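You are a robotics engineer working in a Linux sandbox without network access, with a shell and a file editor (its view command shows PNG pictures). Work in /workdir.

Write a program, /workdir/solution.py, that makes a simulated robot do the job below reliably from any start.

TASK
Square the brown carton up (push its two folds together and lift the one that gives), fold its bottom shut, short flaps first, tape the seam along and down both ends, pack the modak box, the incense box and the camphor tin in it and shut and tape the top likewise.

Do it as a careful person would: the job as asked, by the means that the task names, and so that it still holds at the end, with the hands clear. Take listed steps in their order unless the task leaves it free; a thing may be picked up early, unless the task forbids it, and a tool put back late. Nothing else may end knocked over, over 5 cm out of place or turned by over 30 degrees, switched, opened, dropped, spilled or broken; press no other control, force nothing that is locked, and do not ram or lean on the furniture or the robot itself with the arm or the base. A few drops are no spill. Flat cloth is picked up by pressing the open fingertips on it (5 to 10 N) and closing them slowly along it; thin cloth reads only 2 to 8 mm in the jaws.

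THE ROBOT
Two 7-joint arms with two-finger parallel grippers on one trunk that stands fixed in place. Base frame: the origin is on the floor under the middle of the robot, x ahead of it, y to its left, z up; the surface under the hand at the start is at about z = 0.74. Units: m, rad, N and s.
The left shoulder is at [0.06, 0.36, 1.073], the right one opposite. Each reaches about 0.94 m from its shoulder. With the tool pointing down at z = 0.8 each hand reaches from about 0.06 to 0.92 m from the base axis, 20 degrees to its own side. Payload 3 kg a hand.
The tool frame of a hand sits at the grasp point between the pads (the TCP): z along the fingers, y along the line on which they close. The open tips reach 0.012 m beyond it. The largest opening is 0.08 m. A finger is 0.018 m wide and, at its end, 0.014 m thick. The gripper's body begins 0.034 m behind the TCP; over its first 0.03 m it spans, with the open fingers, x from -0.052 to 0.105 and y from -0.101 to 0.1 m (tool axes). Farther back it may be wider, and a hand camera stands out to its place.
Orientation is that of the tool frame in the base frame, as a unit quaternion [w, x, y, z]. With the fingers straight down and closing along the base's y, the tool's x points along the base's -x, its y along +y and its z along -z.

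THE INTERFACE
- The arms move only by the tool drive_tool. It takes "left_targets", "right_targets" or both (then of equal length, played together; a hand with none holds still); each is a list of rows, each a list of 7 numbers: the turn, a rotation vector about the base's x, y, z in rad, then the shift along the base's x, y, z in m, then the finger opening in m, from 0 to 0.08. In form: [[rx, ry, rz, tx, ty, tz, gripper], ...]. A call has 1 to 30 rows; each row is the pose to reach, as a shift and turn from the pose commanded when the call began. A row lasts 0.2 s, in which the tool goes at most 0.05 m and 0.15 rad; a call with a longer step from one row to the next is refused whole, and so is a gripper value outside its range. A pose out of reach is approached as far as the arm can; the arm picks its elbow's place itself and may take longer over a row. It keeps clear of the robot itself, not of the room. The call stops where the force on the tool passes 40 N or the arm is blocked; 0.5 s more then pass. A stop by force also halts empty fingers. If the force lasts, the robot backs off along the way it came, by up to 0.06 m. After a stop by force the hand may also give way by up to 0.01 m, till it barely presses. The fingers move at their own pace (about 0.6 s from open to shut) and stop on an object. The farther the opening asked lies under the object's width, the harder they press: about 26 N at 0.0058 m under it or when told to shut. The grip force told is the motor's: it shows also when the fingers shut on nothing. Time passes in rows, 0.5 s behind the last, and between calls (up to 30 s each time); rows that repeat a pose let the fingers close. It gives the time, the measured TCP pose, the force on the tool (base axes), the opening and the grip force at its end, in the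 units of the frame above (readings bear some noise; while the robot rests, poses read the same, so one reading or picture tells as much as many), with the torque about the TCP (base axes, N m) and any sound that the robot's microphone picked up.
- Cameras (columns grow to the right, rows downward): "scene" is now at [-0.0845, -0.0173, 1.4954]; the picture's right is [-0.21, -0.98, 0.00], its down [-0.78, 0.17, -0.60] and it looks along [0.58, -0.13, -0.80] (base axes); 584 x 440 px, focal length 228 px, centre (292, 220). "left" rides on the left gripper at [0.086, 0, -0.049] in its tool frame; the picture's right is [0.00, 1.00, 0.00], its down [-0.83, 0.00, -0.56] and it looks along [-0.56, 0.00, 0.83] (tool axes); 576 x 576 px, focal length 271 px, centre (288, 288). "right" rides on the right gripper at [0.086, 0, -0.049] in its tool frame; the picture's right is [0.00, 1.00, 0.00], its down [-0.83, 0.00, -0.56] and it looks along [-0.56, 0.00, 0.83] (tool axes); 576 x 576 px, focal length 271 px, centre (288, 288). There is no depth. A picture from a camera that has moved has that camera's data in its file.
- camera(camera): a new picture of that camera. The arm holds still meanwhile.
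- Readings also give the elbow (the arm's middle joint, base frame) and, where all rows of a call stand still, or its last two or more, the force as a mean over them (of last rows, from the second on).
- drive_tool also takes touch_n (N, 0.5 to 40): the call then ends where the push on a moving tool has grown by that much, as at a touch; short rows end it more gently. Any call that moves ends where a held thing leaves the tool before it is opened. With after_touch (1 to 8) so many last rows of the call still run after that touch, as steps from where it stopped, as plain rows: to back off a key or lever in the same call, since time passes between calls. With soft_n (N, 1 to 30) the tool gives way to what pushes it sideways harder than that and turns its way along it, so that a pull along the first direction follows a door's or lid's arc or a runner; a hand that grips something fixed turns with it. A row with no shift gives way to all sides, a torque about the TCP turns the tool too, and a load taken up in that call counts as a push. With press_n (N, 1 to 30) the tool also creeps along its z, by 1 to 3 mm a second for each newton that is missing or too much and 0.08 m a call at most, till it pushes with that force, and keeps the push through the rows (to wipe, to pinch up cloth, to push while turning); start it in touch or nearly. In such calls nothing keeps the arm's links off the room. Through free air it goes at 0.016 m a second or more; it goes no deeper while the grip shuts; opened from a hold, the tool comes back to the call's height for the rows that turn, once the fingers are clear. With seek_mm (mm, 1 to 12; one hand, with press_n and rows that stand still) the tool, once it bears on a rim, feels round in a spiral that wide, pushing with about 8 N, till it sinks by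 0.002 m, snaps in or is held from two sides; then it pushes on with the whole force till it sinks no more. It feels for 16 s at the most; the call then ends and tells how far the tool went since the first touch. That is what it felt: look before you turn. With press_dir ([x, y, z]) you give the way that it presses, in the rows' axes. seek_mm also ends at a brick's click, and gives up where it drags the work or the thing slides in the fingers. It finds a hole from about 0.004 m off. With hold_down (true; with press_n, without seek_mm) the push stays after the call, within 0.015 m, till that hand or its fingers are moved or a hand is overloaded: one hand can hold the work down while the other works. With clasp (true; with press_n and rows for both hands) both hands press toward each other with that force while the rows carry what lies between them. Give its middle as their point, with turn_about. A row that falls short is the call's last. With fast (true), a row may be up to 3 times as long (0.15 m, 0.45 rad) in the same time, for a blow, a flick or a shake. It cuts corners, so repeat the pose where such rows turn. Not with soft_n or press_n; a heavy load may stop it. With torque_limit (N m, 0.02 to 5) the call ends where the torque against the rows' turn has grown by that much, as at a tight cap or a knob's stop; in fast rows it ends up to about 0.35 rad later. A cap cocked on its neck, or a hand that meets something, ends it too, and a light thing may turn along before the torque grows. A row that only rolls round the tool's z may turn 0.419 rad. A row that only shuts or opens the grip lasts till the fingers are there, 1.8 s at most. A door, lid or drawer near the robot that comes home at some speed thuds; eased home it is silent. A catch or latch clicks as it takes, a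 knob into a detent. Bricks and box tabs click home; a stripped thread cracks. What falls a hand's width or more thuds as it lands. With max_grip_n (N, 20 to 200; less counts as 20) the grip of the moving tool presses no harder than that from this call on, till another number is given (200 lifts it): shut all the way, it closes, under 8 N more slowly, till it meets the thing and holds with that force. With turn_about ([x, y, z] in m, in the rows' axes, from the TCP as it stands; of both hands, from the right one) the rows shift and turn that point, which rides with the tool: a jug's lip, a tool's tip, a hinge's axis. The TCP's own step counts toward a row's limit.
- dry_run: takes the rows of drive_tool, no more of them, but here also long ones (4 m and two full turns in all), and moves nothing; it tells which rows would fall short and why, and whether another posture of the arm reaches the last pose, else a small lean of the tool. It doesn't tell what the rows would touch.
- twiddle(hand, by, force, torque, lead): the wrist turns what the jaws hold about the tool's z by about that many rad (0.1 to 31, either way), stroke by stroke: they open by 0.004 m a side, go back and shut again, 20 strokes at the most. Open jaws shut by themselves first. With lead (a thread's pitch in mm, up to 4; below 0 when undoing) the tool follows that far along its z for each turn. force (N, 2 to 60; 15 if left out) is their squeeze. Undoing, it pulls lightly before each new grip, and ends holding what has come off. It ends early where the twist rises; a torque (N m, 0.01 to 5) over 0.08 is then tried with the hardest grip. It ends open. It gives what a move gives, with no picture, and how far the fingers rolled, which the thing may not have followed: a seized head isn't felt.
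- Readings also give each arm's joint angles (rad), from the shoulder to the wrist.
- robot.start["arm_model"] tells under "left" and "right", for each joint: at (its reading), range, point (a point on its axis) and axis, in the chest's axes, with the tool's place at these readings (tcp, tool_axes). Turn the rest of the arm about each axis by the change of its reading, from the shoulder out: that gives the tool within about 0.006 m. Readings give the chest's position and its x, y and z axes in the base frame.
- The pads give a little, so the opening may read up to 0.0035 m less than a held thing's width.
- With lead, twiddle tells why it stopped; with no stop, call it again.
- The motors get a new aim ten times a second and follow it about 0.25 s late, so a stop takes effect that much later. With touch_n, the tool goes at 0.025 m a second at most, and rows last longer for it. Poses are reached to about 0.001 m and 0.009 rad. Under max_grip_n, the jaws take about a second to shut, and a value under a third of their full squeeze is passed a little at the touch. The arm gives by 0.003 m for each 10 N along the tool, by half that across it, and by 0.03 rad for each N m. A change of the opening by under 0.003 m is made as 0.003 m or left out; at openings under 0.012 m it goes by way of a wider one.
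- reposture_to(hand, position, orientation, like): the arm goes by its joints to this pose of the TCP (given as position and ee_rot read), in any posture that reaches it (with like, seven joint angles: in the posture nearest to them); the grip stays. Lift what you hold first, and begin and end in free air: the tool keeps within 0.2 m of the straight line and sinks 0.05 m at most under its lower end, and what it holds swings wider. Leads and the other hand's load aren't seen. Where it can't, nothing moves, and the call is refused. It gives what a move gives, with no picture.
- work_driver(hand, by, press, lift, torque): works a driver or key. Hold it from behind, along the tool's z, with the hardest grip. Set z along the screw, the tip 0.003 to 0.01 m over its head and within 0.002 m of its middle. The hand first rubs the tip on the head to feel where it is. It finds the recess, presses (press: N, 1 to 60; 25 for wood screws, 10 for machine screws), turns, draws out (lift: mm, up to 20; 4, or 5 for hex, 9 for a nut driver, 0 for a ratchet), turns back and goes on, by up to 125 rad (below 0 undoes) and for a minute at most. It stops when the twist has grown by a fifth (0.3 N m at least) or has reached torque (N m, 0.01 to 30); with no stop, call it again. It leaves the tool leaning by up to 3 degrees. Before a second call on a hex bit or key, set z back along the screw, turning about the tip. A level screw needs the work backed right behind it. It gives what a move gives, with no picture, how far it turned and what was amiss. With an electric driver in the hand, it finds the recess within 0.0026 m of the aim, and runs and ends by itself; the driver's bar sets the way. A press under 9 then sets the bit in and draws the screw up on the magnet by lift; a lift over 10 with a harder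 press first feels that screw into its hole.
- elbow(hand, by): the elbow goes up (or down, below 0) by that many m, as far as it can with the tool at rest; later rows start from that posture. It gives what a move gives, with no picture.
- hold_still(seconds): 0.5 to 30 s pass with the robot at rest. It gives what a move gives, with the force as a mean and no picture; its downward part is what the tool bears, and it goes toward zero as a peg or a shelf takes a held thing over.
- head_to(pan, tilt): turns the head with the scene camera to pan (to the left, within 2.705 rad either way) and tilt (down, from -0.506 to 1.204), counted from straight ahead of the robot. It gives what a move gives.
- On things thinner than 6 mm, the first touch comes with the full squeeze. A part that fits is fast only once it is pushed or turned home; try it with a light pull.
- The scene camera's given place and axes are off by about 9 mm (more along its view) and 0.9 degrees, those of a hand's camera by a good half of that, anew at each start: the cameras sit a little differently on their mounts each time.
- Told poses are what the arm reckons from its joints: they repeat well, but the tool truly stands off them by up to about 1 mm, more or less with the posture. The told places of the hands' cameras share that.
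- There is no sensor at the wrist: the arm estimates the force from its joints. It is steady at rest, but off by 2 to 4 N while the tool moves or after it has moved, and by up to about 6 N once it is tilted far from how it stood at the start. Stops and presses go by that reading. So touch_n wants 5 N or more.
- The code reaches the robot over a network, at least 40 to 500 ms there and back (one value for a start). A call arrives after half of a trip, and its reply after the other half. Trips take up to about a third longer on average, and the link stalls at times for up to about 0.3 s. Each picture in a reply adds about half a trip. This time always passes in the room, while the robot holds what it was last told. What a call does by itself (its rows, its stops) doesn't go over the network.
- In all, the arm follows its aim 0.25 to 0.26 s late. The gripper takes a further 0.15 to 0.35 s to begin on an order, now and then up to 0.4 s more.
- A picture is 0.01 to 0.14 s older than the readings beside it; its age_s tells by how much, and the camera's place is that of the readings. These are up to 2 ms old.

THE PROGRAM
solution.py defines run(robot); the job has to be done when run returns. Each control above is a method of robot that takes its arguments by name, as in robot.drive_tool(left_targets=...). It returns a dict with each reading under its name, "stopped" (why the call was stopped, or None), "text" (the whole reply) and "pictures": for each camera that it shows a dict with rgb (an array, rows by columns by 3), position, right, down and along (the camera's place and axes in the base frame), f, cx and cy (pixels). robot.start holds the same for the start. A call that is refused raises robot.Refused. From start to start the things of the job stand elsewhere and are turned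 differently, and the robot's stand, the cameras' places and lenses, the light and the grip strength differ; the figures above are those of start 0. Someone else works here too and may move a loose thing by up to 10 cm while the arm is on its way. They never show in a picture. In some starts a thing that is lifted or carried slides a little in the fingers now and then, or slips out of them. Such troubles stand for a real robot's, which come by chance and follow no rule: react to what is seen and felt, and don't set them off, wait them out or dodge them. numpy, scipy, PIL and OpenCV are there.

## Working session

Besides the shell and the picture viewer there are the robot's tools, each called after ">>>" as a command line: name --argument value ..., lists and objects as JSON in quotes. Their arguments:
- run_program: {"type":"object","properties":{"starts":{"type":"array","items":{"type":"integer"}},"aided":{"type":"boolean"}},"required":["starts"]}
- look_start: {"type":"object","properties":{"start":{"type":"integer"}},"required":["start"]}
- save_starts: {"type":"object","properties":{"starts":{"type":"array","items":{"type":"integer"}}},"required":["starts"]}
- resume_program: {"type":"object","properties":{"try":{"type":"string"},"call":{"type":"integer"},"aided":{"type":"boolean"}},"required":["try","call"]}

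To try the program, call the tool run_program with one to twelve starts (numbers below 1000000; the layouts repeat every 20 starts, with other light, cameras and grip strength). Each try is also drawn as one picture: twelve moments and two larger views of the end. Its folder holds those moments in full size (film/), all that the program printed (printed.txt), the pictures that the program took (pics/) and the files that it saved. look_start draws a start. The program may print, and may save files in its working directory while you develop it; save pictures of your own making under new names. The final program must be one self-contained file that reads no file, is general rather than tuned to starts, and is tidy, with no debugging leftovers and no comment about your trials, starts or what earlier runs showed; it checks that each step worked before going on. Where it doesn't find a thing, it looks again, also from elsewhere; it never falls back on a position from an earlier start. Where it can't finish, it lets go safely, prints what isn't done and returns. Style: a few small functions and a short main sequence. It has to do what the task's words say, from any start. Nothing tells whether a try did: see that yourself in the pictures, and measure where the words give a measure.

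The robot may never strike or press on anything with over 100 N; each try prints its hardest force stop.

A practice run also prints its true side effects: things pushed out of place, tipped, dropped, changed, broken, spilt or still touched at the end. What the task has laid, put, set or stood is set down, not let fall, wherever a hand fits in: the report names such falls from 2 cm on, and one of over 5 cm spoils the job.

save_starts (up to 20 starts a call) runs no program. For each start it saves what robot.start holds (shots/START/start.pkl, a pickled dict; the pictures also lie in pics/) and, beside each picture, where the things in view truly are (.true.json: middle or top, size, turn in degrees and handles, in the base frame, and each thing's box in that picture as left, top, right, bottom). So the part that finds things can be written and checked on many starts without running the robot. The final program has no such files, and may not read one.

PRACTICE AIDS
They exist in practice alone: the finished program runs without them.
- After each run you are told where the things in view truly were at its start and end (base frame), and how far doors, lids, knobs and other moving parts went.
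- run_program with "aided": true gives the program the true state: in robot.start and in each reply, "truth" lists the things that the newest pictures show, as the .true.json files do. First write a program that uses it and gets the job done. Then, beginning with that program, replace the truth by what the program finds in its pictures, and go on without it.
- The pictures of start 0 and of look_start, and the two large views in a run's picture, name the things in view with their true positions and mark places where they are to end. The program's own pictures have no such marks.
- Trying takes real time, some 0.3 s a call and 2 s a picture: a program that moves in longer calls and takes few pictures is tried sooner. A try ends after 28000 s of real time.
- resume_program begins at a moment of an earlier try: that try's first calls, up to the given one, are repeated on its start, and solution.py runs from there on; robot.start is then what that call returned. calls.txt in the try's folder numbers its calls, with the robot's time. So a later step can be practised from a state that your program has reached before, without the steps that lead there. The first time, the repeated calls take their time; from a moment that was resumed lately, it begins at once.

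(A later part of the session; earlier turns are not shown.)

View /workdir/pics/leaf.png

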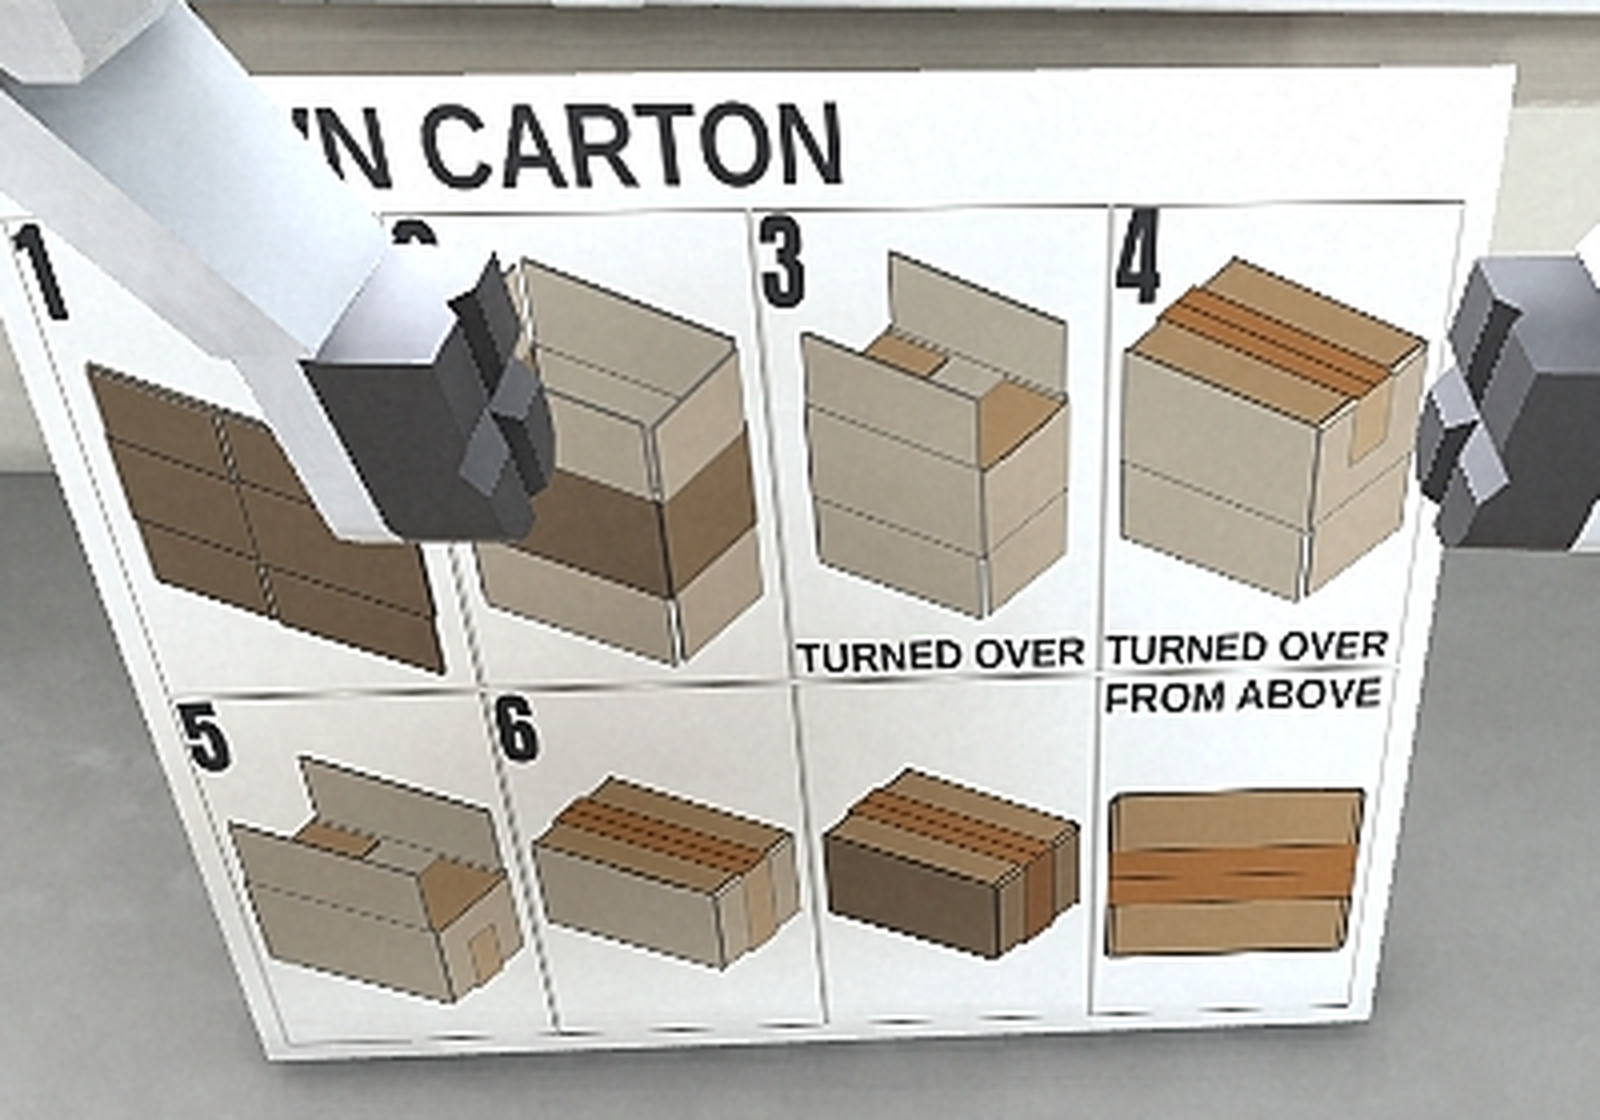

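View /workdir/pics/m_scene0.png

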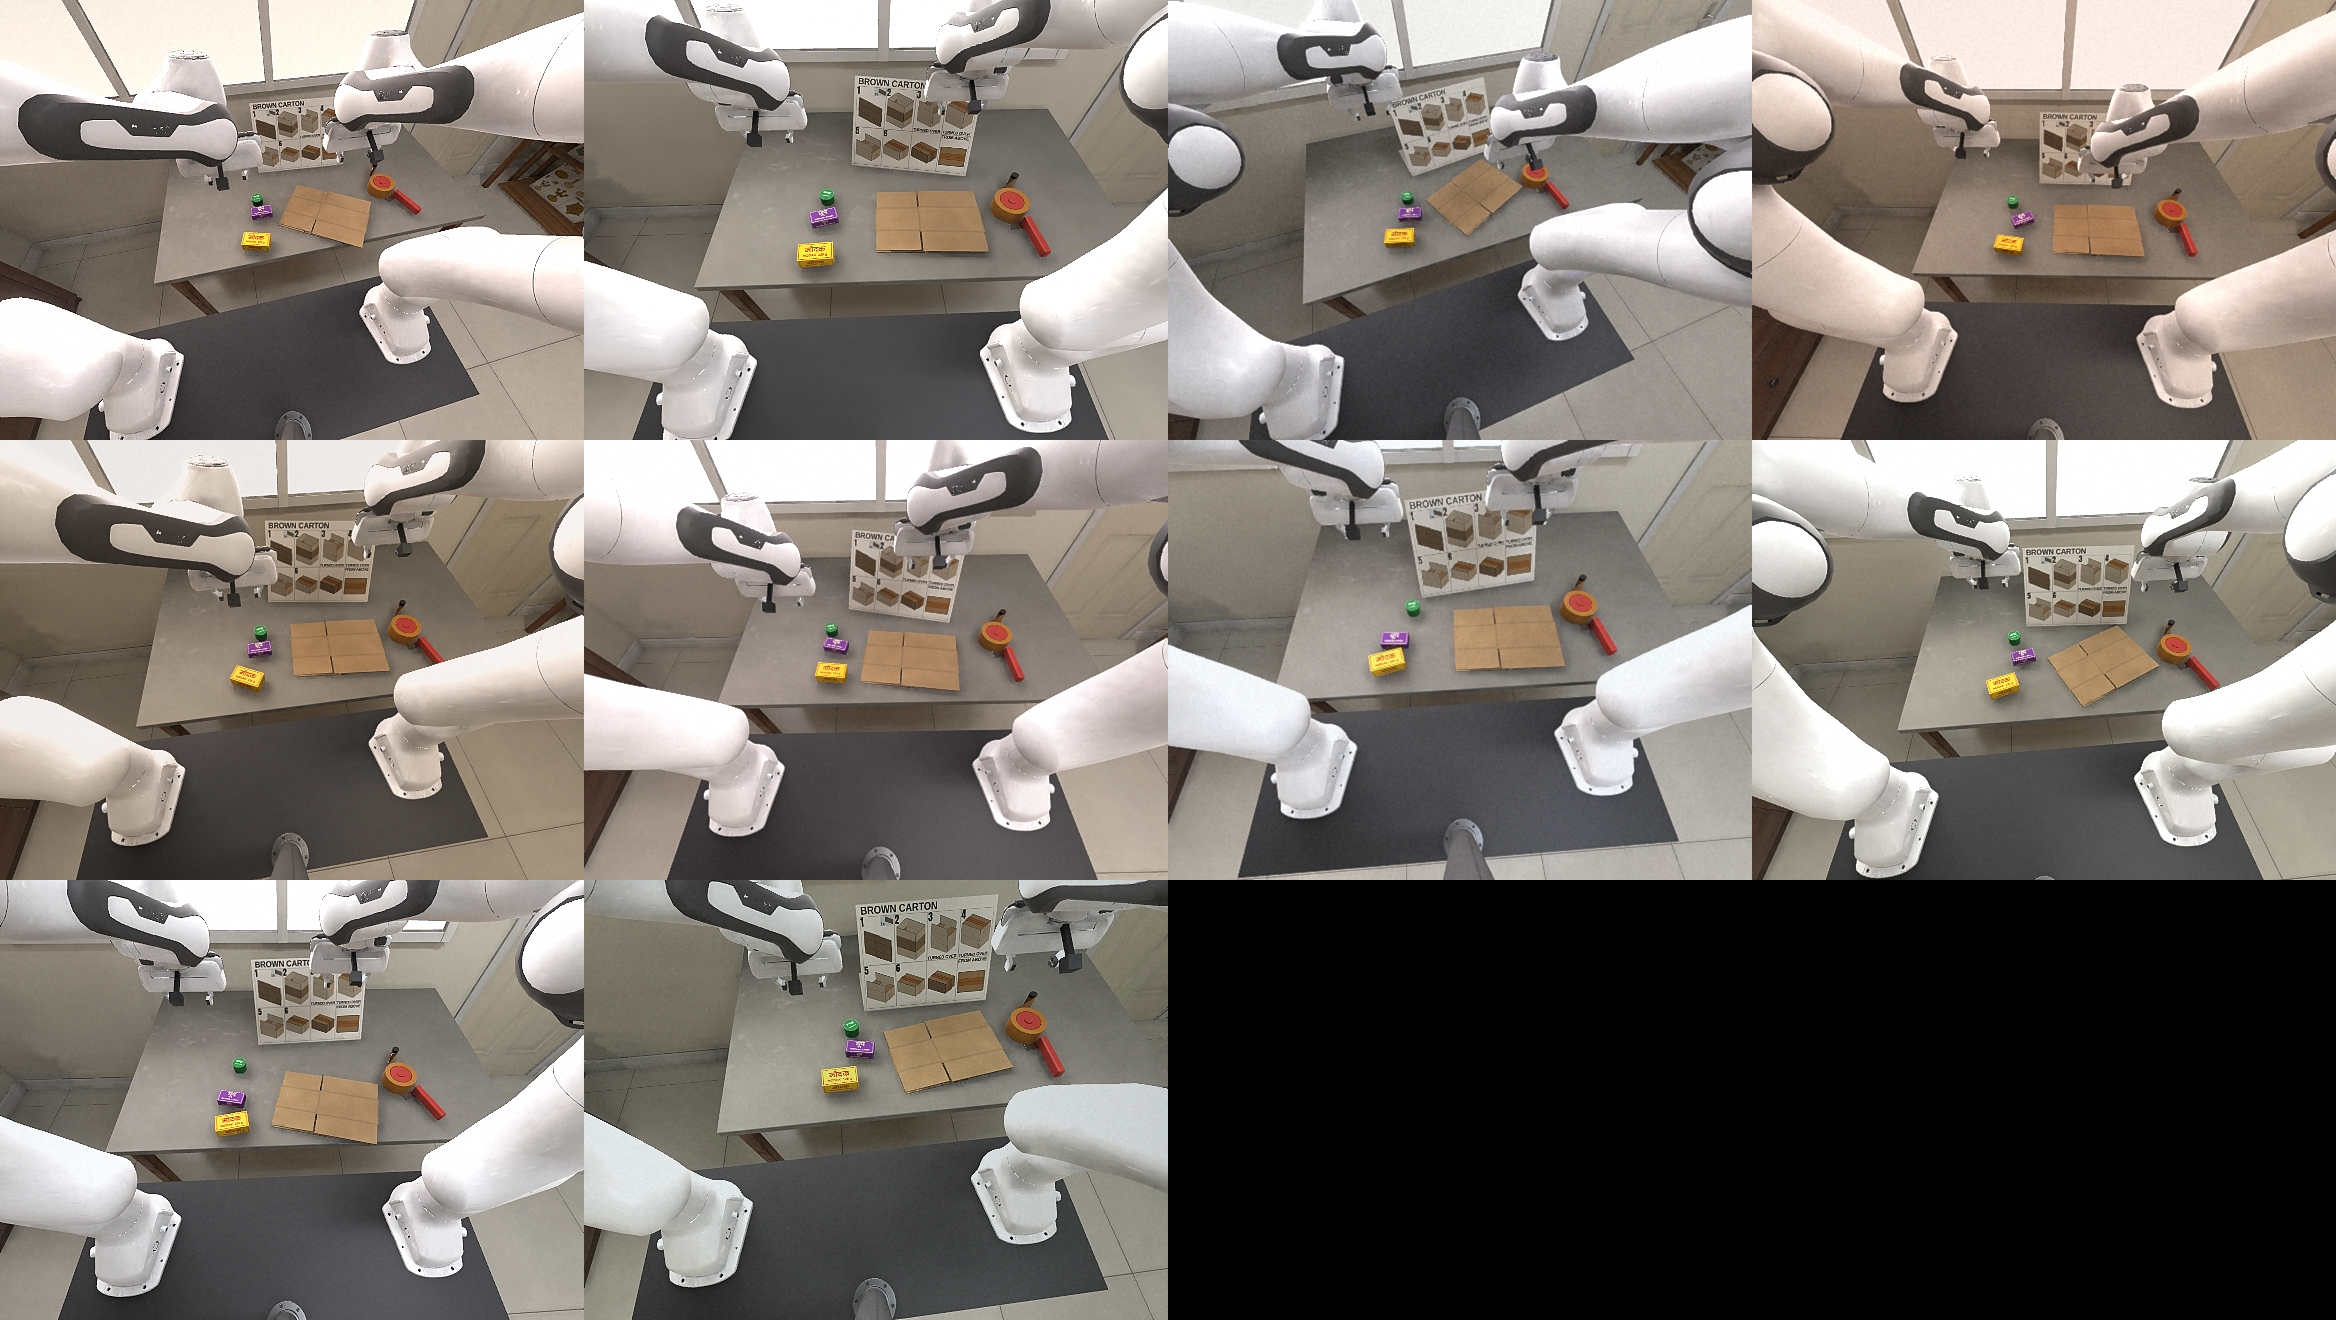

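```bash
mkdir -p /workdir/dev; cd /workdir/dev; cat > lib.py <<'E'
import numpy as np, json, pickle
from scipy.spatial.transform import Rotation as Rot
from PIL import Image
np.set_printoptions(precision=4, suppress=True, linewidth=200)
X, Y, Z = np.eye(3)
D = np.pi/180
def V(*a): return np.array(a, float)
def unit(v): return np.asarray(v, float)/np.linalg.norm(v)
def rot(axis, deg): return Rot.from_rotvec(unit(axis)*deg*D).as_matrix()
def frame(z, y):
    z = unit(z); y = unit(y - z*np.dot(y, z)); return np.column_stack([np.cross(y, z), y, z])
def down(yaw=0): return rot(Z, yaw) @ frame(-Z, Y)
def rv(R): return Rot.from_matrix(R).as_rotvec()
class Bot:
    def __init__(s, robot):
        s.r = robot; s.last = robot.start; s.cmd = {}; s.n = 0
        for h in ('left', 'right'):
            s.cmd[h] = [*s.pose(h), s.last[h+'_gripper_width']]
            if s.last[h+'_grasp_force'] > 3: s.cmd[h][2] = 0.0
    def pose(s, h):
        q = s.last[h+'_ee_rot']
        return np.array(s.last[h+'_position']), Rot.from_quat([*q[1:], q[0]]).as_matrix()
    def force(s, h): return np.array(s.last[h+'_contact_force'])
    def sync(s, h): s.cmd[h][:2] = s.pose(h)
    def show(s, tag=''):
        o = f'[{s.n}] {tag} t={s.last["clock"]:.1f} stop={s.last["stopped"]}'
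        for h in ('left', 'right'):
            p, R = s.pose(h)
            o += f'\n    {h[0]} p={p} err={(p-s.cmd[h][0])*1000} rerr={np.linalg.norm(rv(R@s.cmd[h][1].T))/D:.1f} F={s.force(h)} T={s.last[h+"_ft_torque"]} w={s.last[h+"_gripper_width"]} g={s.last[h+"_grasp_force"]} q={np.round(s.last[h+"_joint angles"],2)}'
        print(o)
        ex = [l for l in s.last['text'].split('\n') if not l.startswith(('clock', 'left_', 'right_', 'chest', 'head pan'))]
        if ex: print('    >>', ' | '.join(ex)[:600])
    def call(s, name, **kw):
        s.n += 1
        r = getattr(s.r, name)(**kw)
        if 'left_position' in r: s.last = r
        return r
    def go(s, left=None, right=None, step=0.04, turn=0.13, tag='', quiet=False, **kw):
        """left/right: list of (p,R,g) waypoints; None entries keep."""
        W = {h: w for h, w in (('left', left), ('right', right)) if w is not None}
        for h in W:
            if isinstance(W[h], tuple): W[h] = [W[h]]
        n = max(len(w) for w in W.values())
        cur = {h: list(s.cmd[h]) for h in W}; rows = {h: [] for h in W}
        for i in range(n):
            nxt = {}; k = 1
            for h in W:
                w = W[h][min(i, len(W[h])-1)]
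                w = list(w)+[None]*(3-len(w))
                nxt[h] = [cur[h][j] if w[j] is None else w[j] for j in range(3)]
                k = max(k, int(np.ceil(np.linalg.norm(nxt[h][0]-cur[h][0])/step-1e-6)), int(np.ceil(np.linalg.norm(rv(nxt[h][1]@cur[h][1].T))/turn-1e-6)))
            for h in W:
                d = rv(nxt[h][1]@cur[h][1].T)
                for j in range(1, k+1):
                    rows[h].append([cur[h][0]+(nxt[h][0]-cur[h][0])*j/k, Rot.from_rotvec(d*j/k).as_matrix()@cur[h][1], nxt[h][2]])
            cur = nxt
        N = len(next(iter(rows.values())))
        for a in range(0, N, 30):
            args = {h+'_targets': [[*map(float, rv(R@s.cmd[h][1].T)), *map(float, p-s.cmd[h][0]), float(g)] for p, R, g in rows[h][a:a+30]] for h in W}
            r = s.call('drive_tool', **args, **kw)
            for h in W: s.cmd[h] = list(rows[h][a:a+30][-1])
            if not quiet or r['stopped']: s.show(tag)
            if r['stopped'] or 'press_n' in kw or 'soft_n' in kw:
                for h in W: s.sync(h)
            if r['stopped']: return r['stopped']
    def pic(s, cam, name=None):
        r = s.call('camera', camera=cam)
        return r
    def truth(s, r, names=None):
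        T = r.get('truth'); 
        if isinstance(T, dict): T = T.get('things')
        return {t['name']: t for t in (T or [])}
    def cam_pose(s, at, eye, right):
        a = unit(at-eye); r = unit(right - a*np.dot(a, right)); d = np.cross(a, r)
        C = np.column_stack([r, d, a]); Ct = np.column_stack([V(0,1,0), V(-.8272,0,-.5619), V(-.5619,0,.8272)])
        R = C@Ct.T
        return eye - R@V(.086, 0, -.049), R
E
cat > build.sh <<'E'
#!/bin/bash
cd /workdir/dev; cat "$@" > ../solution.py; python3 -m py_compile ../solution.py
E
chmod +x build.sh
cat > e1.py <<'E'
def run(robot):
    b = Bot(robot)
    print(robot.start.keys()); print(robot.start['truth'])
    b.go(left=(V(.4,.35,1.1), down()), right=(V(.46,-.5,1.0), down()))
    print(b.last.keys(), b.last['pictures'].keys()); print(b.last['text'])
    g = V(.47,-.5,.77)
    for at, eye, r in [(V(.47,-.51,.77), V(.47,-.51,1.02), Y), (V(.585,-.47,.77), V(.585,-.47,.93), Y), (V(.58,-.47,.77), V(.53,-.35,.89), -X), (V(.58,-.47,.77), V(.56,-.62,.89), X), (V(.45,-.5,.77), V(.42,-.35,.91), -X)]:
        p, R = b.cam_pose(at, eye, r)
        print(p, R[:,2])
        b.go(right=[(b.cmd['right'][0]*V(1,1,0)+V(0,0,1.0),), (p*V(1,1,0)+V(0,0,1.0), R), (p, R)])
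        r = b.pic('right'); print(r.keys())
    print(r['text'], r.get('truth'))
    r = b.pic('scene'); print(r['truth'])
    print(b.call('dry_run', right_targets=[[0,0,0,0,0,.1,.08],[0,0,0,1,0,.1,.08]]))
E
./build.sh lib.py e1.py
```

```text
(no output)
```

>>> run_program --starts '[15]' --aided true

```text
start 15: the program crashed; ended at 0 s after 1 calls; force stops 0; side effects: none; picture: runs/002_start15/film.png
truly, at the start (base frame, m): modak box middle [0.37, 0.11, 0.76], turned -90.0 degrees; brown carton inside top [0.417, -0.13, 0.813], turned -90.0 degrees; incense box middle [0.47, 0.11, 0.755], turned -90.0 degrees; camphor tin middle [0.57, 0.11, 0.757], turned -90.0 degrees; carton leaflet middle [0.76, -0.18, 0.873], turned -90.0 degrees; brown carton back top flap middle [0.543, -0.27, 0.751], turned to 0.0 degrees (shut 90.0, open 0.0); brown carton back wall middle [0.46, -0.27, 0.751], turned to 178.0 degrees (shut 90.0, open 0.0); brown carton front top flap middle [0.543, -0.13, 0.742], turned to 0.0 degrees (shut 90.0, open 0.0); red tape gun middle [0.47, -0.5, 0.769], turned 10.0 degrees; brown carton left top flap middle [0.539, -0.1, 0.748], turned to 0.0 degrees (shut 90.0, open 0.0); brown carton back bottom flap middle [0.376, -0.27, 0.751], turned to 0.0 degrees (shut 90.0, open 0.0); brown carton left wall middle [0.46, -0.1, 0.748], turned to 2.0 degrees (shut 90.0, open 0.0); brown carton front bottom flap middle [0.376, -0.13, 0.742], turned to 0.0 degrees (shut 90.0, open 0.0); brown carton left bottom flap middle [0.38, -0.1, 0.748], turned to 0.0 degrees (shut 90.0, open 0.0)
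truly, at the end (base frame, m): modak box middle [0.37, 0.11, 0.76], turned -90.0 degrees; brown carton inside top [0.417, -0.13, 0.813], turned -90.0 degrees; incense box middle [0.47, 0.11, 0.755], turned -90.0 degrees; camphor tin middle [0.57, 0.11, 0.757], turned -90.0 degrees; carton leaflet middle [0.76, -0.18, 0.873], turned -90.0 degrees; brown carton back top flap middle [0.543, -0.27, 0.751], turned to 0.0 degrees (shut 90.0, open 0.0); brown carton back wall middle [0.46, -0.27, 0.751], turned to 178.0 degrees (shut 90.0, open 0.0); brown carton front top flap middle [0.543, -0.13, 0.742], turned to 0.0 degrees (shut 90.0, open 0.0); red tape gun middle [0.47, -0.5, 0.769], turned 10.0 degrees; brown carton left top flap middle [0.539, -0.1, 0.748], turned to 0.0 degrees (shut 90.0, open 0.0); brown carton back bottom flap middle [0.376, -0.27, 0.751], turned to 0.0 degrees (shut 90.0, open 0.0); brown carton left wall middle [0.46, -0.1, 0.748], turned to 2.0 degrees (shut 90.0, open 0.0); brown carton front bottom flap middle [0.376, -0.13, 0.742], turned to 0.0 degrees (shut 90.0, open 0.0); brown carton left bottom flap middle [0.38, -0.1, 0.748], turned to 0.0 degrees (shut 90.0, open 0.0)
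truly, parts that move: brown carton back top flap turns from 90 (shut) to 0 (open) degrees: 0 at the start, 0 to 0 on the way, 0 at the end; brown carton back wall turns from 90 (shut) to 0 (open) degrees: 178 at the start, 178 to 178 on the way, 178 at the end; brown carton front top flap turns from 90 (shut) to 0 (open) degrees: 0 at the start, 0 to 0 on the way, 0 at the end; brown carton left top flap turns from 90 (shut) to 0 (open) degrees: 0 at the start, 0 to 0 on the way, 0 at the end; brown carton back bottom flap turns from 90 (shut) to 0 (open) degrees: 0 at the start, 0 to 0 on the way, 0 at the end; brown carton left wall turns from 90 (shut) to 0 (open) degrees: 2 at the start, 2 to 2 on the way, 2 at the end; brown carton front bottom flap turns from 90 (shut) to 0 (open) degrees: 0 at the start, 0 to 0 on the way, 0 at the end; brown carton left bottom flap turns from 90 (shut) to 0 (open) degrees: 0 at the start, 0 to 0 on the way, 0 at the end
.0, 0.0]}, {'name': 'brown carton back wall', 'centre': [0.46, -0.27, 0.751], 'moves': 'turns', 'axis': [-1.0, 0.0, 0.0], 'pivot': [0.46, -0.37, 0.749], 'now': 178.0, 'shut_open': [90.0, 0.0]}, {'name': 'brown carton front top flap', 'centre': [0.543, -0.13, 0.742], 'handles': [[0.571, -0.13, 0.742]], 'moves': 'turns', 'axis': [0.0, -1.0, 0.0], 'pivot': [0.508, -0.13, 0.742], 'now': 0.0, 'shut_open': [90.0, 0.0]}, {'name': 'red tape gun', 'centre': [0.47, -0.5, 0.769], 'size': [0.307, 0.125, 0.058], 'yaw': 10.0, 'tilt': 0, 'foot_top_z': [0.74, 0.798], 'handles': [[0.381, -0.533, 0.769]]}, {'name': 'brown carton left top flap', 'centre': [0.539, -0.1, 0.748], 'handles': [[0.567, -0.1, 0.748]], 'moves': 'turns', 'axis': [0.0, 1.0, -0.03], 'pivot': [0.504, -0.1, 0.748], 'now': 0.0, 'shut_open': [90.0, 0.0]}, {'name':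 'brown carton back bottom flap', 'centre': [0.376, -0.27, 0.751], 'handles': [[0.349, -0.302, 0.751]], 'moves': 'turns', 'axis': [0.0, -1.0, 0.0], 'pivot': [0.411, -0.27, 0.751], 'now': 0.0, 'shut_open': [90.0, 0.0]}, {'name': 'brown carton left wall', 'centre': [0.46, -0.1, 0.748], 'moves': 'turns', 'axis': [-1.0, 0.0, 0.0], 'pivot': [0.46, -0.17, 0.749], 'now': 2.0, 'shut_open': [90.0, 0.0]}, {'name': 'brown carton front bottom flap', 'centre': [0.376, -0.13, 0.742], 'handles': [[0.348, -0.098, 0.742]], 'moves': 'turns', 'axis': [0.0, 1.0, 0.0], 'pivot': [0.411, -0.13, 0.742], 'now': 0.0, 'shut_open': [90.0, 0.0]}, {'name': 'brown carton left bottom flap', 'centre': [0.38, -0.1, 0.748], 'handles': [[0.352, -0.122, 0.749]], 'moves': 'turns', 'axis': [0.0, -1.0, 0.03], 'pivot': [0.415, -0.1, 0.748], 'now': 0.0, 'shut_open': [90.0, 0.0]}]
Traceback (most recent call last):
  File "solution.py", line 81, in run
    b.go(left=(V(.4,.35,1.1), down()), right=(V(.46,-.5,1.0), down()))
    ~~~~^^^^^^^^^^^^^^^^^^^^^^^^^^^^^^^^^^^^^^^^^^^^^^^^^^^^^^^^^^^^^^
  File "solution.py", line 60, in go
    r = s.call('drive_tool', **args, **kw)
  File "solution.py", line 35, in call
    r = getattr(s.r, name)(**kw)
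Refused: 0.0801 is not a number from 0 to 0.08
```

```bash
cd /workdir/dev; sed -i "s/s.last\[h+'_gripper_width'\]\]/min(.08, max(0, s.last[h+'_gripper_width']))]/" lib.py; sed -i "/robot.start.keys/d; s/print(r\['text'\], r.get('truth'))/print(r['text'])/; s/; print(r\['truth'\])//" e1.py; ./build.sh lib.py e1.py
```

```text
(no output)
```

>>> run_program --starts '[15]' --aided true

```text
start 15: the program ran to its end; ended at 33 s after 15 calls; force stops 0; side effects: none; picture: runs/003_start15/film.png
truly, at the start (base frame, m): modak box middle [0.37, 0.11, 0.76], turned -90.0 degrees; brown carton inside top [0.417, -0.13, 0.813], turned -90.0 degrees; incense box middle [0.47, 0.11, 0.755], turned -90.0 degrees; camphor tin middle [0.57, 0.11, 0.757], turned -90.0 degrees; carton leaflet middle [0.76, -0.18, 0.873], turned -90.0 degrees; brown carton back top flap middle [0.543, -0.27, 0.751], turned to 0.0 degrees (shut 90.0, open 0.0); brown carton back wall middle [0.46, -0.27, 0.751], turned to 178.0 degrees (shut 90.0, open 0.0); brown carton front top flap middle [0.543, -0.13, 0.742], turned to 0.0 degrees (shut 90.0, open 0.0); red tape gun middle [0.47, -0.5, 0.769], turned 10.0 degrees; brown carton left top flap middle [0.539, -0.1, 0.748], turned to 0.0 degrees (shut 90.0, open 0.0); brown carton back bottom flap middle [0.376, -0.27, 0.751], turned to 0.0 degrees (shut 90.0, open 0.0); brown carton left wall middle [0.46, -0.1, 0.748], turned to 2.0 degrees (shut 90.0, open 0.0); brown carton front bottom flap middle [0.376, -0.13, 0.742], turned to 0.0 degrees (shut 90.0, open 0.0); brown carton left bottom flap middle [0.38, -0.1, 0.748], turned to 0.0 degrees (shut 90.0, open 0.0)
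truly, at the end (base frame, m): modak box middle [0.37, 0.11, 0.76], turned -90.0 degrees; brown carton inside top [0.417, -0.13, 0.813], turned -90.0 degrees; incense box middle [0.47, 0.11, 0.755], turned -90.0 degrees; camphor tin middle [0.57, 0.11, 0.757], turned -90.0 degrees; brown carton back wall middle [0.46, -0.27, 0.751], turned to 178.0 degrees (shut 90.0, open 0.0); brown carton back bottom flap middle [0.376, -0.27, 0.751], turned to 0.0 degrees (shut 90.0, open 0.0); brown carton back top flap middle [0.543, -0.27, 0.751], turned to 0.0 degrees (shut 90.0, open 0.0); brown carton front bottom flap middle [0.376, -0.13, 0.742], turned to 0.0 degrees (shut 90.0, open 0.0); brown carton left wall middle [0.46, -0.1, 0.748], turned to 2.0 degrees (shut 90.0, open 0.0); brown carton left bottom flap middle [0.38, -0.1, 0.748], turned to 0.0 degrees (shut 90.0, open 0.0); brown carton front top flap middle [0.543, -0.13, 0.742], turned to 0.0 degrees (shut 90.0, open 0.0); brown carton left top flap middle [0.539, -0.1, 0.748], turned to 0.0 degrees (shut 90.0, open 0.0); red tape gun middle [0.47, -0.5, 0.769], turned 10.0 degrees; carton leaflet middle [0.76, -0.18, 0.873], turned -90.0 degrees
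truly, parts that move: brown carton back top flap turns from 90 (shut) to 0 (open) degrees: 0 at the start, 0 to 0 on the way, 0 at the end; brown carton back wall turns from 90 (shut) to 0 (open) degrees: 178 at the start, 178 to 178 on the way, 178 at the end; brown carton front top flap turns from 90 (shut) to 0 (open) degrees: 0 at the start, 0 to 0 on the way, 0 at the end; brown carton left top flap turns from 90 (shut) to 0 (open) degrees: 0 at the start, 0 to 0 on the way, 0 at the end; brown carton back bottom flap turns from 90 (shut) to 0 (open) degrees: 0 at the start, 0 to 0 on the way, 0 at the end; brown carton left wall turns from 90 (shut) to 0 (open) degrees: 2 at the start, 2 to 2 on the way, 2 at the end; brown carton front bottom flap turns from 90 (shut) to 0 (open) degrees: 0 at the start, 0 to 0 on the way, 0 at the end; brown carton left bottom flap turns from 90 (shut) to 0 (open) degrees: 0 at the start, 0 to 0 on the way, 0 at the end
1, 0.055, 0.04], 'yaw': -90.0, 'tilt': 0, 'foot_top_z': [0.74, 0.78]}, {'name': 'brown carton inside', 'top': [0.417, -0.13, 0.813], 'size': [0.188, 0.128], 'yaw': -90.0}, {'name': 'incense box', 'centre': [0.47, 0.11, 0.755], 'size': [0.085, 0.045, 0.03], 'yaw': -90.0, 'tilt': 0, 'foot_top_z': [0.74, 0.77]}, {'name': 'camphor tin', 'centre': [0.57, 0.11, 0.757], 'size': [0.049, 0.049, 0.035], 'yaw': -90.0, 'tilt': 0, 'foot_top_z': [0.74, 0.775]}, {'name': 'brown carton back wall', 'centre': [0.46, -0.27, 0.751], 'moves': 'turns', 'axis': [-1.0, 0.0, 0.0], 'pivot': [0.46, -0.37, 0.749], 'now': 178.0, 'shut_open': [90.0, 0.0]}, {'name': 'brown carton back bottom flap', 'centre': [0.376, -0.27, 0.751], 'handles': [[0.349, -0.302, 0.751]], 'moves': 'turns', 'axis': [0.0, -1.0, 0.0], 'pivot': [0.411, -0.27, 0.751],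 'now': 0.0, 'shut_open': [90.0, 0.0]}, {'name': 'brown carton back top flap', 'centre': [0.543, -0.27, 0.751], 'handles': [[0.571, -0.27, 0.751]], 'moves': 'turns', 'axis': [0.0, 1.0, 0.0], 'pivot': [0.508, -0.27, 0.751], 'now': 0.0, 'shut_open': [90.0, 0.0]}, {'name': 'brown carton front bottom flap', 'centre': [0.376, -0.13, 0.742], 'handles': [[0.348, -0.098, 0.742]], 'moves': 'turns', 'axis': [0.0, 1.0, 0.0], 'pivot': [0.411, -0.13, 0.742], 'now': 0.0, 'shut_open': [90.0, 0.0]}, {'name': 'brown carton left wall', 'centre': [0.46, -0.1, 0.748], 'moves': 'turns', 'axis': [-1.0, 0.0, 0.0], 'pivot': [0.46, -0.17, 0.749], 'now': 2.0, 'shut_open': [90.0, 0.0]}, {'name': 'brown carton left bottom flap', 'centre': [0.38, -0.1, 0.748], 'handles': [[0.352, -0.122, 0.749]], 'moves': 'turns', 'axis': [0.0, -1.0, 0.03], 'pivot': [0.415, -0.1, 0.748], 'now': 0.0, 'shut_open': [90.0, 0.0]}, {'name': 'brown carton front top flap', 'centre': [0.543, -0.13, 0.742], 'handles': [[0.571, -0.13, 0.742]], 'moves': 'turns', 'axis': [0.0, -1.0, 0.0], 'pivot': [0.508, -0.13, 0.742], 'now': 0.0, 'shut_open': [90.0, 0.0]}, {'name': 'brown carton left top flap', 'centre': [0.539, -0.1, 0.748], 'handles': [[0.567, -0.1, 0.748]], 'moves': 'turns', 'axis': [0.0, 1.0, -0.03], 'pivot': [0.504, -0.1, 0.748], 'now': 0.0, 'shut_open': [90.0, 0.0]}, {'name': 'red tape gun', 'centre': [0.47, -0.5, 0.769], 'size': [0.307, 0.125, 0.058], 'yaw': 10.0, 'tilt': 0, 'foot_top_z': [0.74, 0.798], 'handles': [[0.381, -0.533, 0.769]]}, {'name': 'carton leaflet', 'centre': [0.76, -0.18, 0.873], 'size': [0.42, 0.193, 0.265], 'yaw': -90.0, 'tilt': 0, 'foot_top_z': [0.74, 1.005]}], 'pictures': {}}
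```

```bash
cd /workdir/runs/003_start15; ls . pics film; cut -c1-330 printed.txt | head -90; cat calls.txt | cut -c1-200
```

```text
.:
calls.txt
film
film.png
pics
printed.txt
solution.py

film:
00_0s.png
01_6s.png
02_6s.png
03_16s.png
04_16s.png
05_22s.png
06_22s.png
07_30s.png
08_30s.png
09_32s.png
10_32s.png
11_33s.png

pics:
000_left.json
000_left.png
000_right.json
000_right.png
000_scene.json
000_scene.png
004_right.json
004_right.png
006_right.json
006_right.png
009_right.json
009_right.png
013_right.json
013_right.png
017_right.json
017_right.png
018_scene.json
018_scene.png
[1]  t=2.9 stop=None
    l p=[0.4012 0.3504 1.0997] err=[ 1.2  0.4 -0.3] rerr=0.2 F=[-0.3  0.7  0.5] T=[-0.15, -0.07, 0.05] w=0.0801 g=0.2 q=[ 0.04 -0.68 -0.01  2.62 -0.01  1.2   0.04]
    r p=[ 0.4605 -0.5003  1.0001] err=[ 0.5 -0.3  0.1] rerr=0.1 F=[-2.1  1.5 -0.6] T=[-0.27, -0.15, -0.07] w=0.0801 g=0.1 q=[-0.14 -0.28 -0.2   2.57 -0.07  0.85 -0.28]
    >> left joints allow a turn about the tool's z of: [4.712, -2.967] | right joints allow a turn about the tool's z of: [2.443, -4.014]
dict_keys(['stopped', 'text', 'clock', 'left_position', 'left_ee_rot', 'left_contact_force', 'left_ft_torque', 'left_gripper_width', 'left_grasp_force', 'left_joint angles', 'left_elbow', 'right_position', 'right_ee_rot', 'right_contact_force', 'right_ft_torque', 'right_gripper_width', 'right_grasp_force', 'right_joint angles', 
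clock: 2.9
left_position: [0.4012, 0.3504, 1.0997]
left_ee_rot: [0.0, -0.001, 1.0, 0.001]
left_contact_force: [-0.3, 0.7, 0.5]
left_ft_torque: [-0.15, -0.07, 0.05]
left_gripper_width: 0.0801
left_grasp_force: 0.2
left_joint angles: [0.044, -0.679, -0.012, 2.625, -0.009, 1.196, 0.038]
left_elbow: [-0.0737, 0.3672, 1.3711]
right_position: [0.4605, -0.5003, 1.0001]
right_ee_rot: [0.0, -0.001, 1.0, 0.0]
right_contact_force: [-2.1, 1.5, -0.6]
right_ft_torque: [-0.27, -0.15, -0.07]
right_gripper_width: 0.0801
right_grasp_force: 0.1
right_joint angles: [-0.138, -0.278, -0.199, 2.567, -0.072, 0.85, -0.283]
right_elbow: [0.049, -0.3751, 1.399]
left joints allow a turn about the tool's z of: [4.712, -2.967]
right joints allow a turn about the tool's z of: [2.443, -4.014]
chest position: [-0.0001, 0.0001, 1.073]
chest axes: [[1.0, 0.0, 0.0], [0.0, 1.0, 0.0], [0.0, 0.0, 1.0]]
head pan, tilt: [-0.072, 0.937]
[ 0.5136 -0.51    0.9311] [-0.5619  0.     -0.8272]
[2]  t=6.2 stop=None
    l p=[0.4015 0.3502 1.0996] err=[ 1.5  0.2 -0.4] rerr=0.2 F=[-1.1  0.1  0.3] T=[-0.03, -0.12, -0.05] w=0.0801 g=0.1 q=[ 0.04 -0.68 -0.01  2.62 -0.01  1.2   0.04]
    r p=[ 0.5134 -0.5101  0.9311] err=[-0.2061 -0.1    -0.0438] rerr=0.3 F=[-0.6  0.6 -1.3] T=[-0.03, 0.11, -0.07] w=0.0801 g=0.0 q=[-0.12  0.32 -0.16  1.99 -0.11  1.42 -0.23]
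    >> right joints allow a turn about the tool's z of: [3.142, -3.491]
dict_keys(['stopped', 'text', 'taken', 'truth', 'pictures'])
[ 0.6286 -0.47    0.8411] [-0.5619  0.     -0.8272]
[4]  t=9.7 stop=None
    l p=[0.4011 0.3504 1.0998] err=[ 1.1  0.4 -0.2] rerr=0.2 F=[-0.4 -0.3  1. ] T=[0.15, -0.14, -0.03] w=0.0801 g=0.1 q=[ 0.04 -0.68 -0.01  2.62 -0.01  1.2   0.04]
    r p=[ 0.6287 -0.4699  0.8416] err=[0.0939 0.1    0.4562] rerr=0.3 F=[-0.8  0.8 -0.4] T=[-0.1, -0.07, -0.13] w=0.0801 g=0.1 q=[-0.08  0.76 -0.1   1.52 -0.03  1.46 -0.16]
    >> right joints allow a turn about the tool's z of: [2.793, -3.84]
dict_keys(['stopped', 'text', 'taken', 'truth', 'pictures'])
[ 0.5551 -0.3794  0.7989] [ 0.2338 -0.9584 -0.1638]
[6]  t=16.3 stop=None
    l p=[0.4012 0.3503 1.0997] err=[ 1.2  0.3 -0.3] rerr=0.2 F=[-0.8  0.7  1. ] T=[-0.12, -0.17, 0.06] w=0.0801 g=0.1 q=[ 0.04 -0.68 -0.01  2.62 -0.01  1.19  0.04]
    r p=[ 0.5548 -0.3797  0.7991] err=[-0.3122 -0.2648  0.2036] rerr=0.1 F=[-1.7  3.5 -1.4] T=[-0.3, -0.01, -0.13] w=0.0801 g=0.1 q=[ 0.36  0.7   0.    2.15 -1.41  1.45 -0.08]
    >> right joints allow a turn about the tool's z of: [2.094, -3.491]
dict_keys(['stopped', 'text', 'taken', 'truth', 'pictures'])
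[ 0.5692 -0.5782  0.8007] [ 0.0857  0.9935 -0.0752]
[8]  t=20.6 stop=None
    l p=[0.4014 0.3499 1.0997] err=[ 1.4 -0.1 -0.3] rerr=0.2 F=[-1.3 -0.1  0.8] T=[-0.14, -0.24, 0.0] w=0.0801 g=0.1 q=[ 0.04 -0.68 -0.01  2.62 -0.01  1.2   0.04]
    r p=[ 0.5593 -0.4499  0.9998] err=[ -9.9016 128.3285  79.5041] rerr=106.1 F=[-2.9  1.  -2.1] T=[-0.27, -0.04, 0.13] w=0.0801 g=0.1 q=[ 0.12 -0.1  -0.23  2.75 -2.87  1.06  0.02]
    >> right hand out of reach, approached as far as the arm can: row 14 (row 14: joint 5 at its end (1 is at the shoulder); short by 0.003 m and 0.035 rad) | right joints allow a turn about the tool's z of: [2.094, -3.665]
[9]  t=22.1 stop=None
    l p=[0.4013 0.3502 1.0997] err=[ 1.3  0.2 -0.3] rerr=0.2 F=[-2.  -0.5  1.1] T=[0.05, -0.26, 0.06] w=0.0801 g=0.0 q=[ 0.04 -0.68 -0.01  2.62 -0.01  1.19  0.04]
    r p=[ 0.5591 -0.4484  0.8804] err=[-10.1016 129.8285  79.6602] rerr=106.2 F=[-2.5  3.4 -2.4] T=[-0.36, -0.2, -0.18] w=0.0801 g=0.0 q=[ 0.05  0.32 -0.11  2.7  -2.84  1.4   0.16]
    >> right joints allow a turn about the tool's z of: [1.92, -5.061]
dict_keys(['stopped', 'text', 'taken', 'truth', 'pictures'])
[ 0.4329 -0.3845  0.8181] [ 0.1197 -0.9818 -0.1477]
[11]  t=29.7 stop=None
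    l p=[0.4013 0.3503 1.0997] err=[ 1.3  0.3 -0.3] rerr=0.2 F=[-0.7 -0.1  0.5] T=[-0.02, -0.13, -0.02] w=0.0801 g=0.1 q=[ 0.04 -0.68 -0.01  2.62 -0.01  1.2   0.04]
    r p=[ 0.4235 -0.2552  1.0071] err=[ -9.3551 129.3222  79.8475] rerr=106.4 F=[-1.   1.7  0.1] T=[-0.2, -0.04, -0.07] w=0.0801 g=0.0 q=[ 0.18  0.44 -0.09  1.87  0.34  2.21  0.26]
    >> right joints allow a turn about the tool's z of: [3.316, -5.236]
[12]  t=31.2 stop=None
    l p=[0.4013 0.3503 1.0997] err=[ 1.3  0.3 -0.3] rerr=0.2 F=[-0.8  0.5 -0.7] T=[-0.09, -0.15, 0.0] w=0.0801 g=0.1 q=[ 0.04 -0.68 -0.01  2.62 -0.01  1.19  0.04]
    r p=[ 0.4232 -0.2554  0.8978] err=[ -9.6551 129.1222  79.6688] rerr=106.4 F=[-1.5  2.1 -1. ] T=[0.08, 0.07, 0.04] w=0.0801 g=0.0 q=[ 0.18  0.64 -0.08  1.86  0.32  2.02  0.19]
    >> right joints allow a turn about the tool's z of: [2.967, -4.887]
dict_keys(['stopped', 'text', 'taken', 'truth', 'pictures'])
taken
{'stopped': None, 'text': 'right hand would fall short: row 2 (row 2: the arm is stretched; short by 0.825 m and 0.0 rad; no clear posture reaches the last pose from here)', 'right hand would fall short': 'row 2 (row 2: the arm is stretched; short by 0.825 m and 0.0 rad; no clear posture reaches the last pose from here)', 'truth
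1 2.9 s drive_tool
2 6.2 s drive_tool
3 6.6 s camera
4 9.7 s drive_tool
5 10.2 s camera
6 16.3 s drive_tool
7 16.7 s camera
8 20.6 s drive_tool
9 22.1 s drive_tool
10 22.6 s camera
11 29.7 s drive_tool
12 31.2 s drive_tool
13 31.6 s camera
14 32.2 s camera
15 32.9 s dry_run
```

```bash
cd /workdir/dev; cat > mont.py <<'E'
import sys,glob
from PIL import Image, ImageDraw
out=sys.argv[1]; cols=int(sys.argv[2]); sc=float(sys.argv[3]); fs=sys.argv[4:]
ims=[Image.open(f).convert('RGB') for f in fs]
ims=[im.resize((int(im.width*sc),int(im.height*sc)),Image.LANCZOS) for im in ims]
w=max(i.width for i in ims);h=max(i.height for i in ims)
M=Image.new('RGB',(w*cols,h*((len(ims)+cols-1)//cols)))
for i,im in enumerate(ims):
    ImageDraw.Draw(im).text((3,3),fs[i].split('/')[-1],fill=(255,255,0),stroke_width=1,stroke_fill=(0,0,0)); M.paste(im,((i%cols)*w,(i//cols)*h))
M.save('/workdir/pics/'+out+'.png')
E
r=../runs/003_start15/pics; python3 mont.py a 2 1.5 $r/004_right.png $r/006_right.png $r/009_right.png $r/013_right.png
```

```text
(no output)
```

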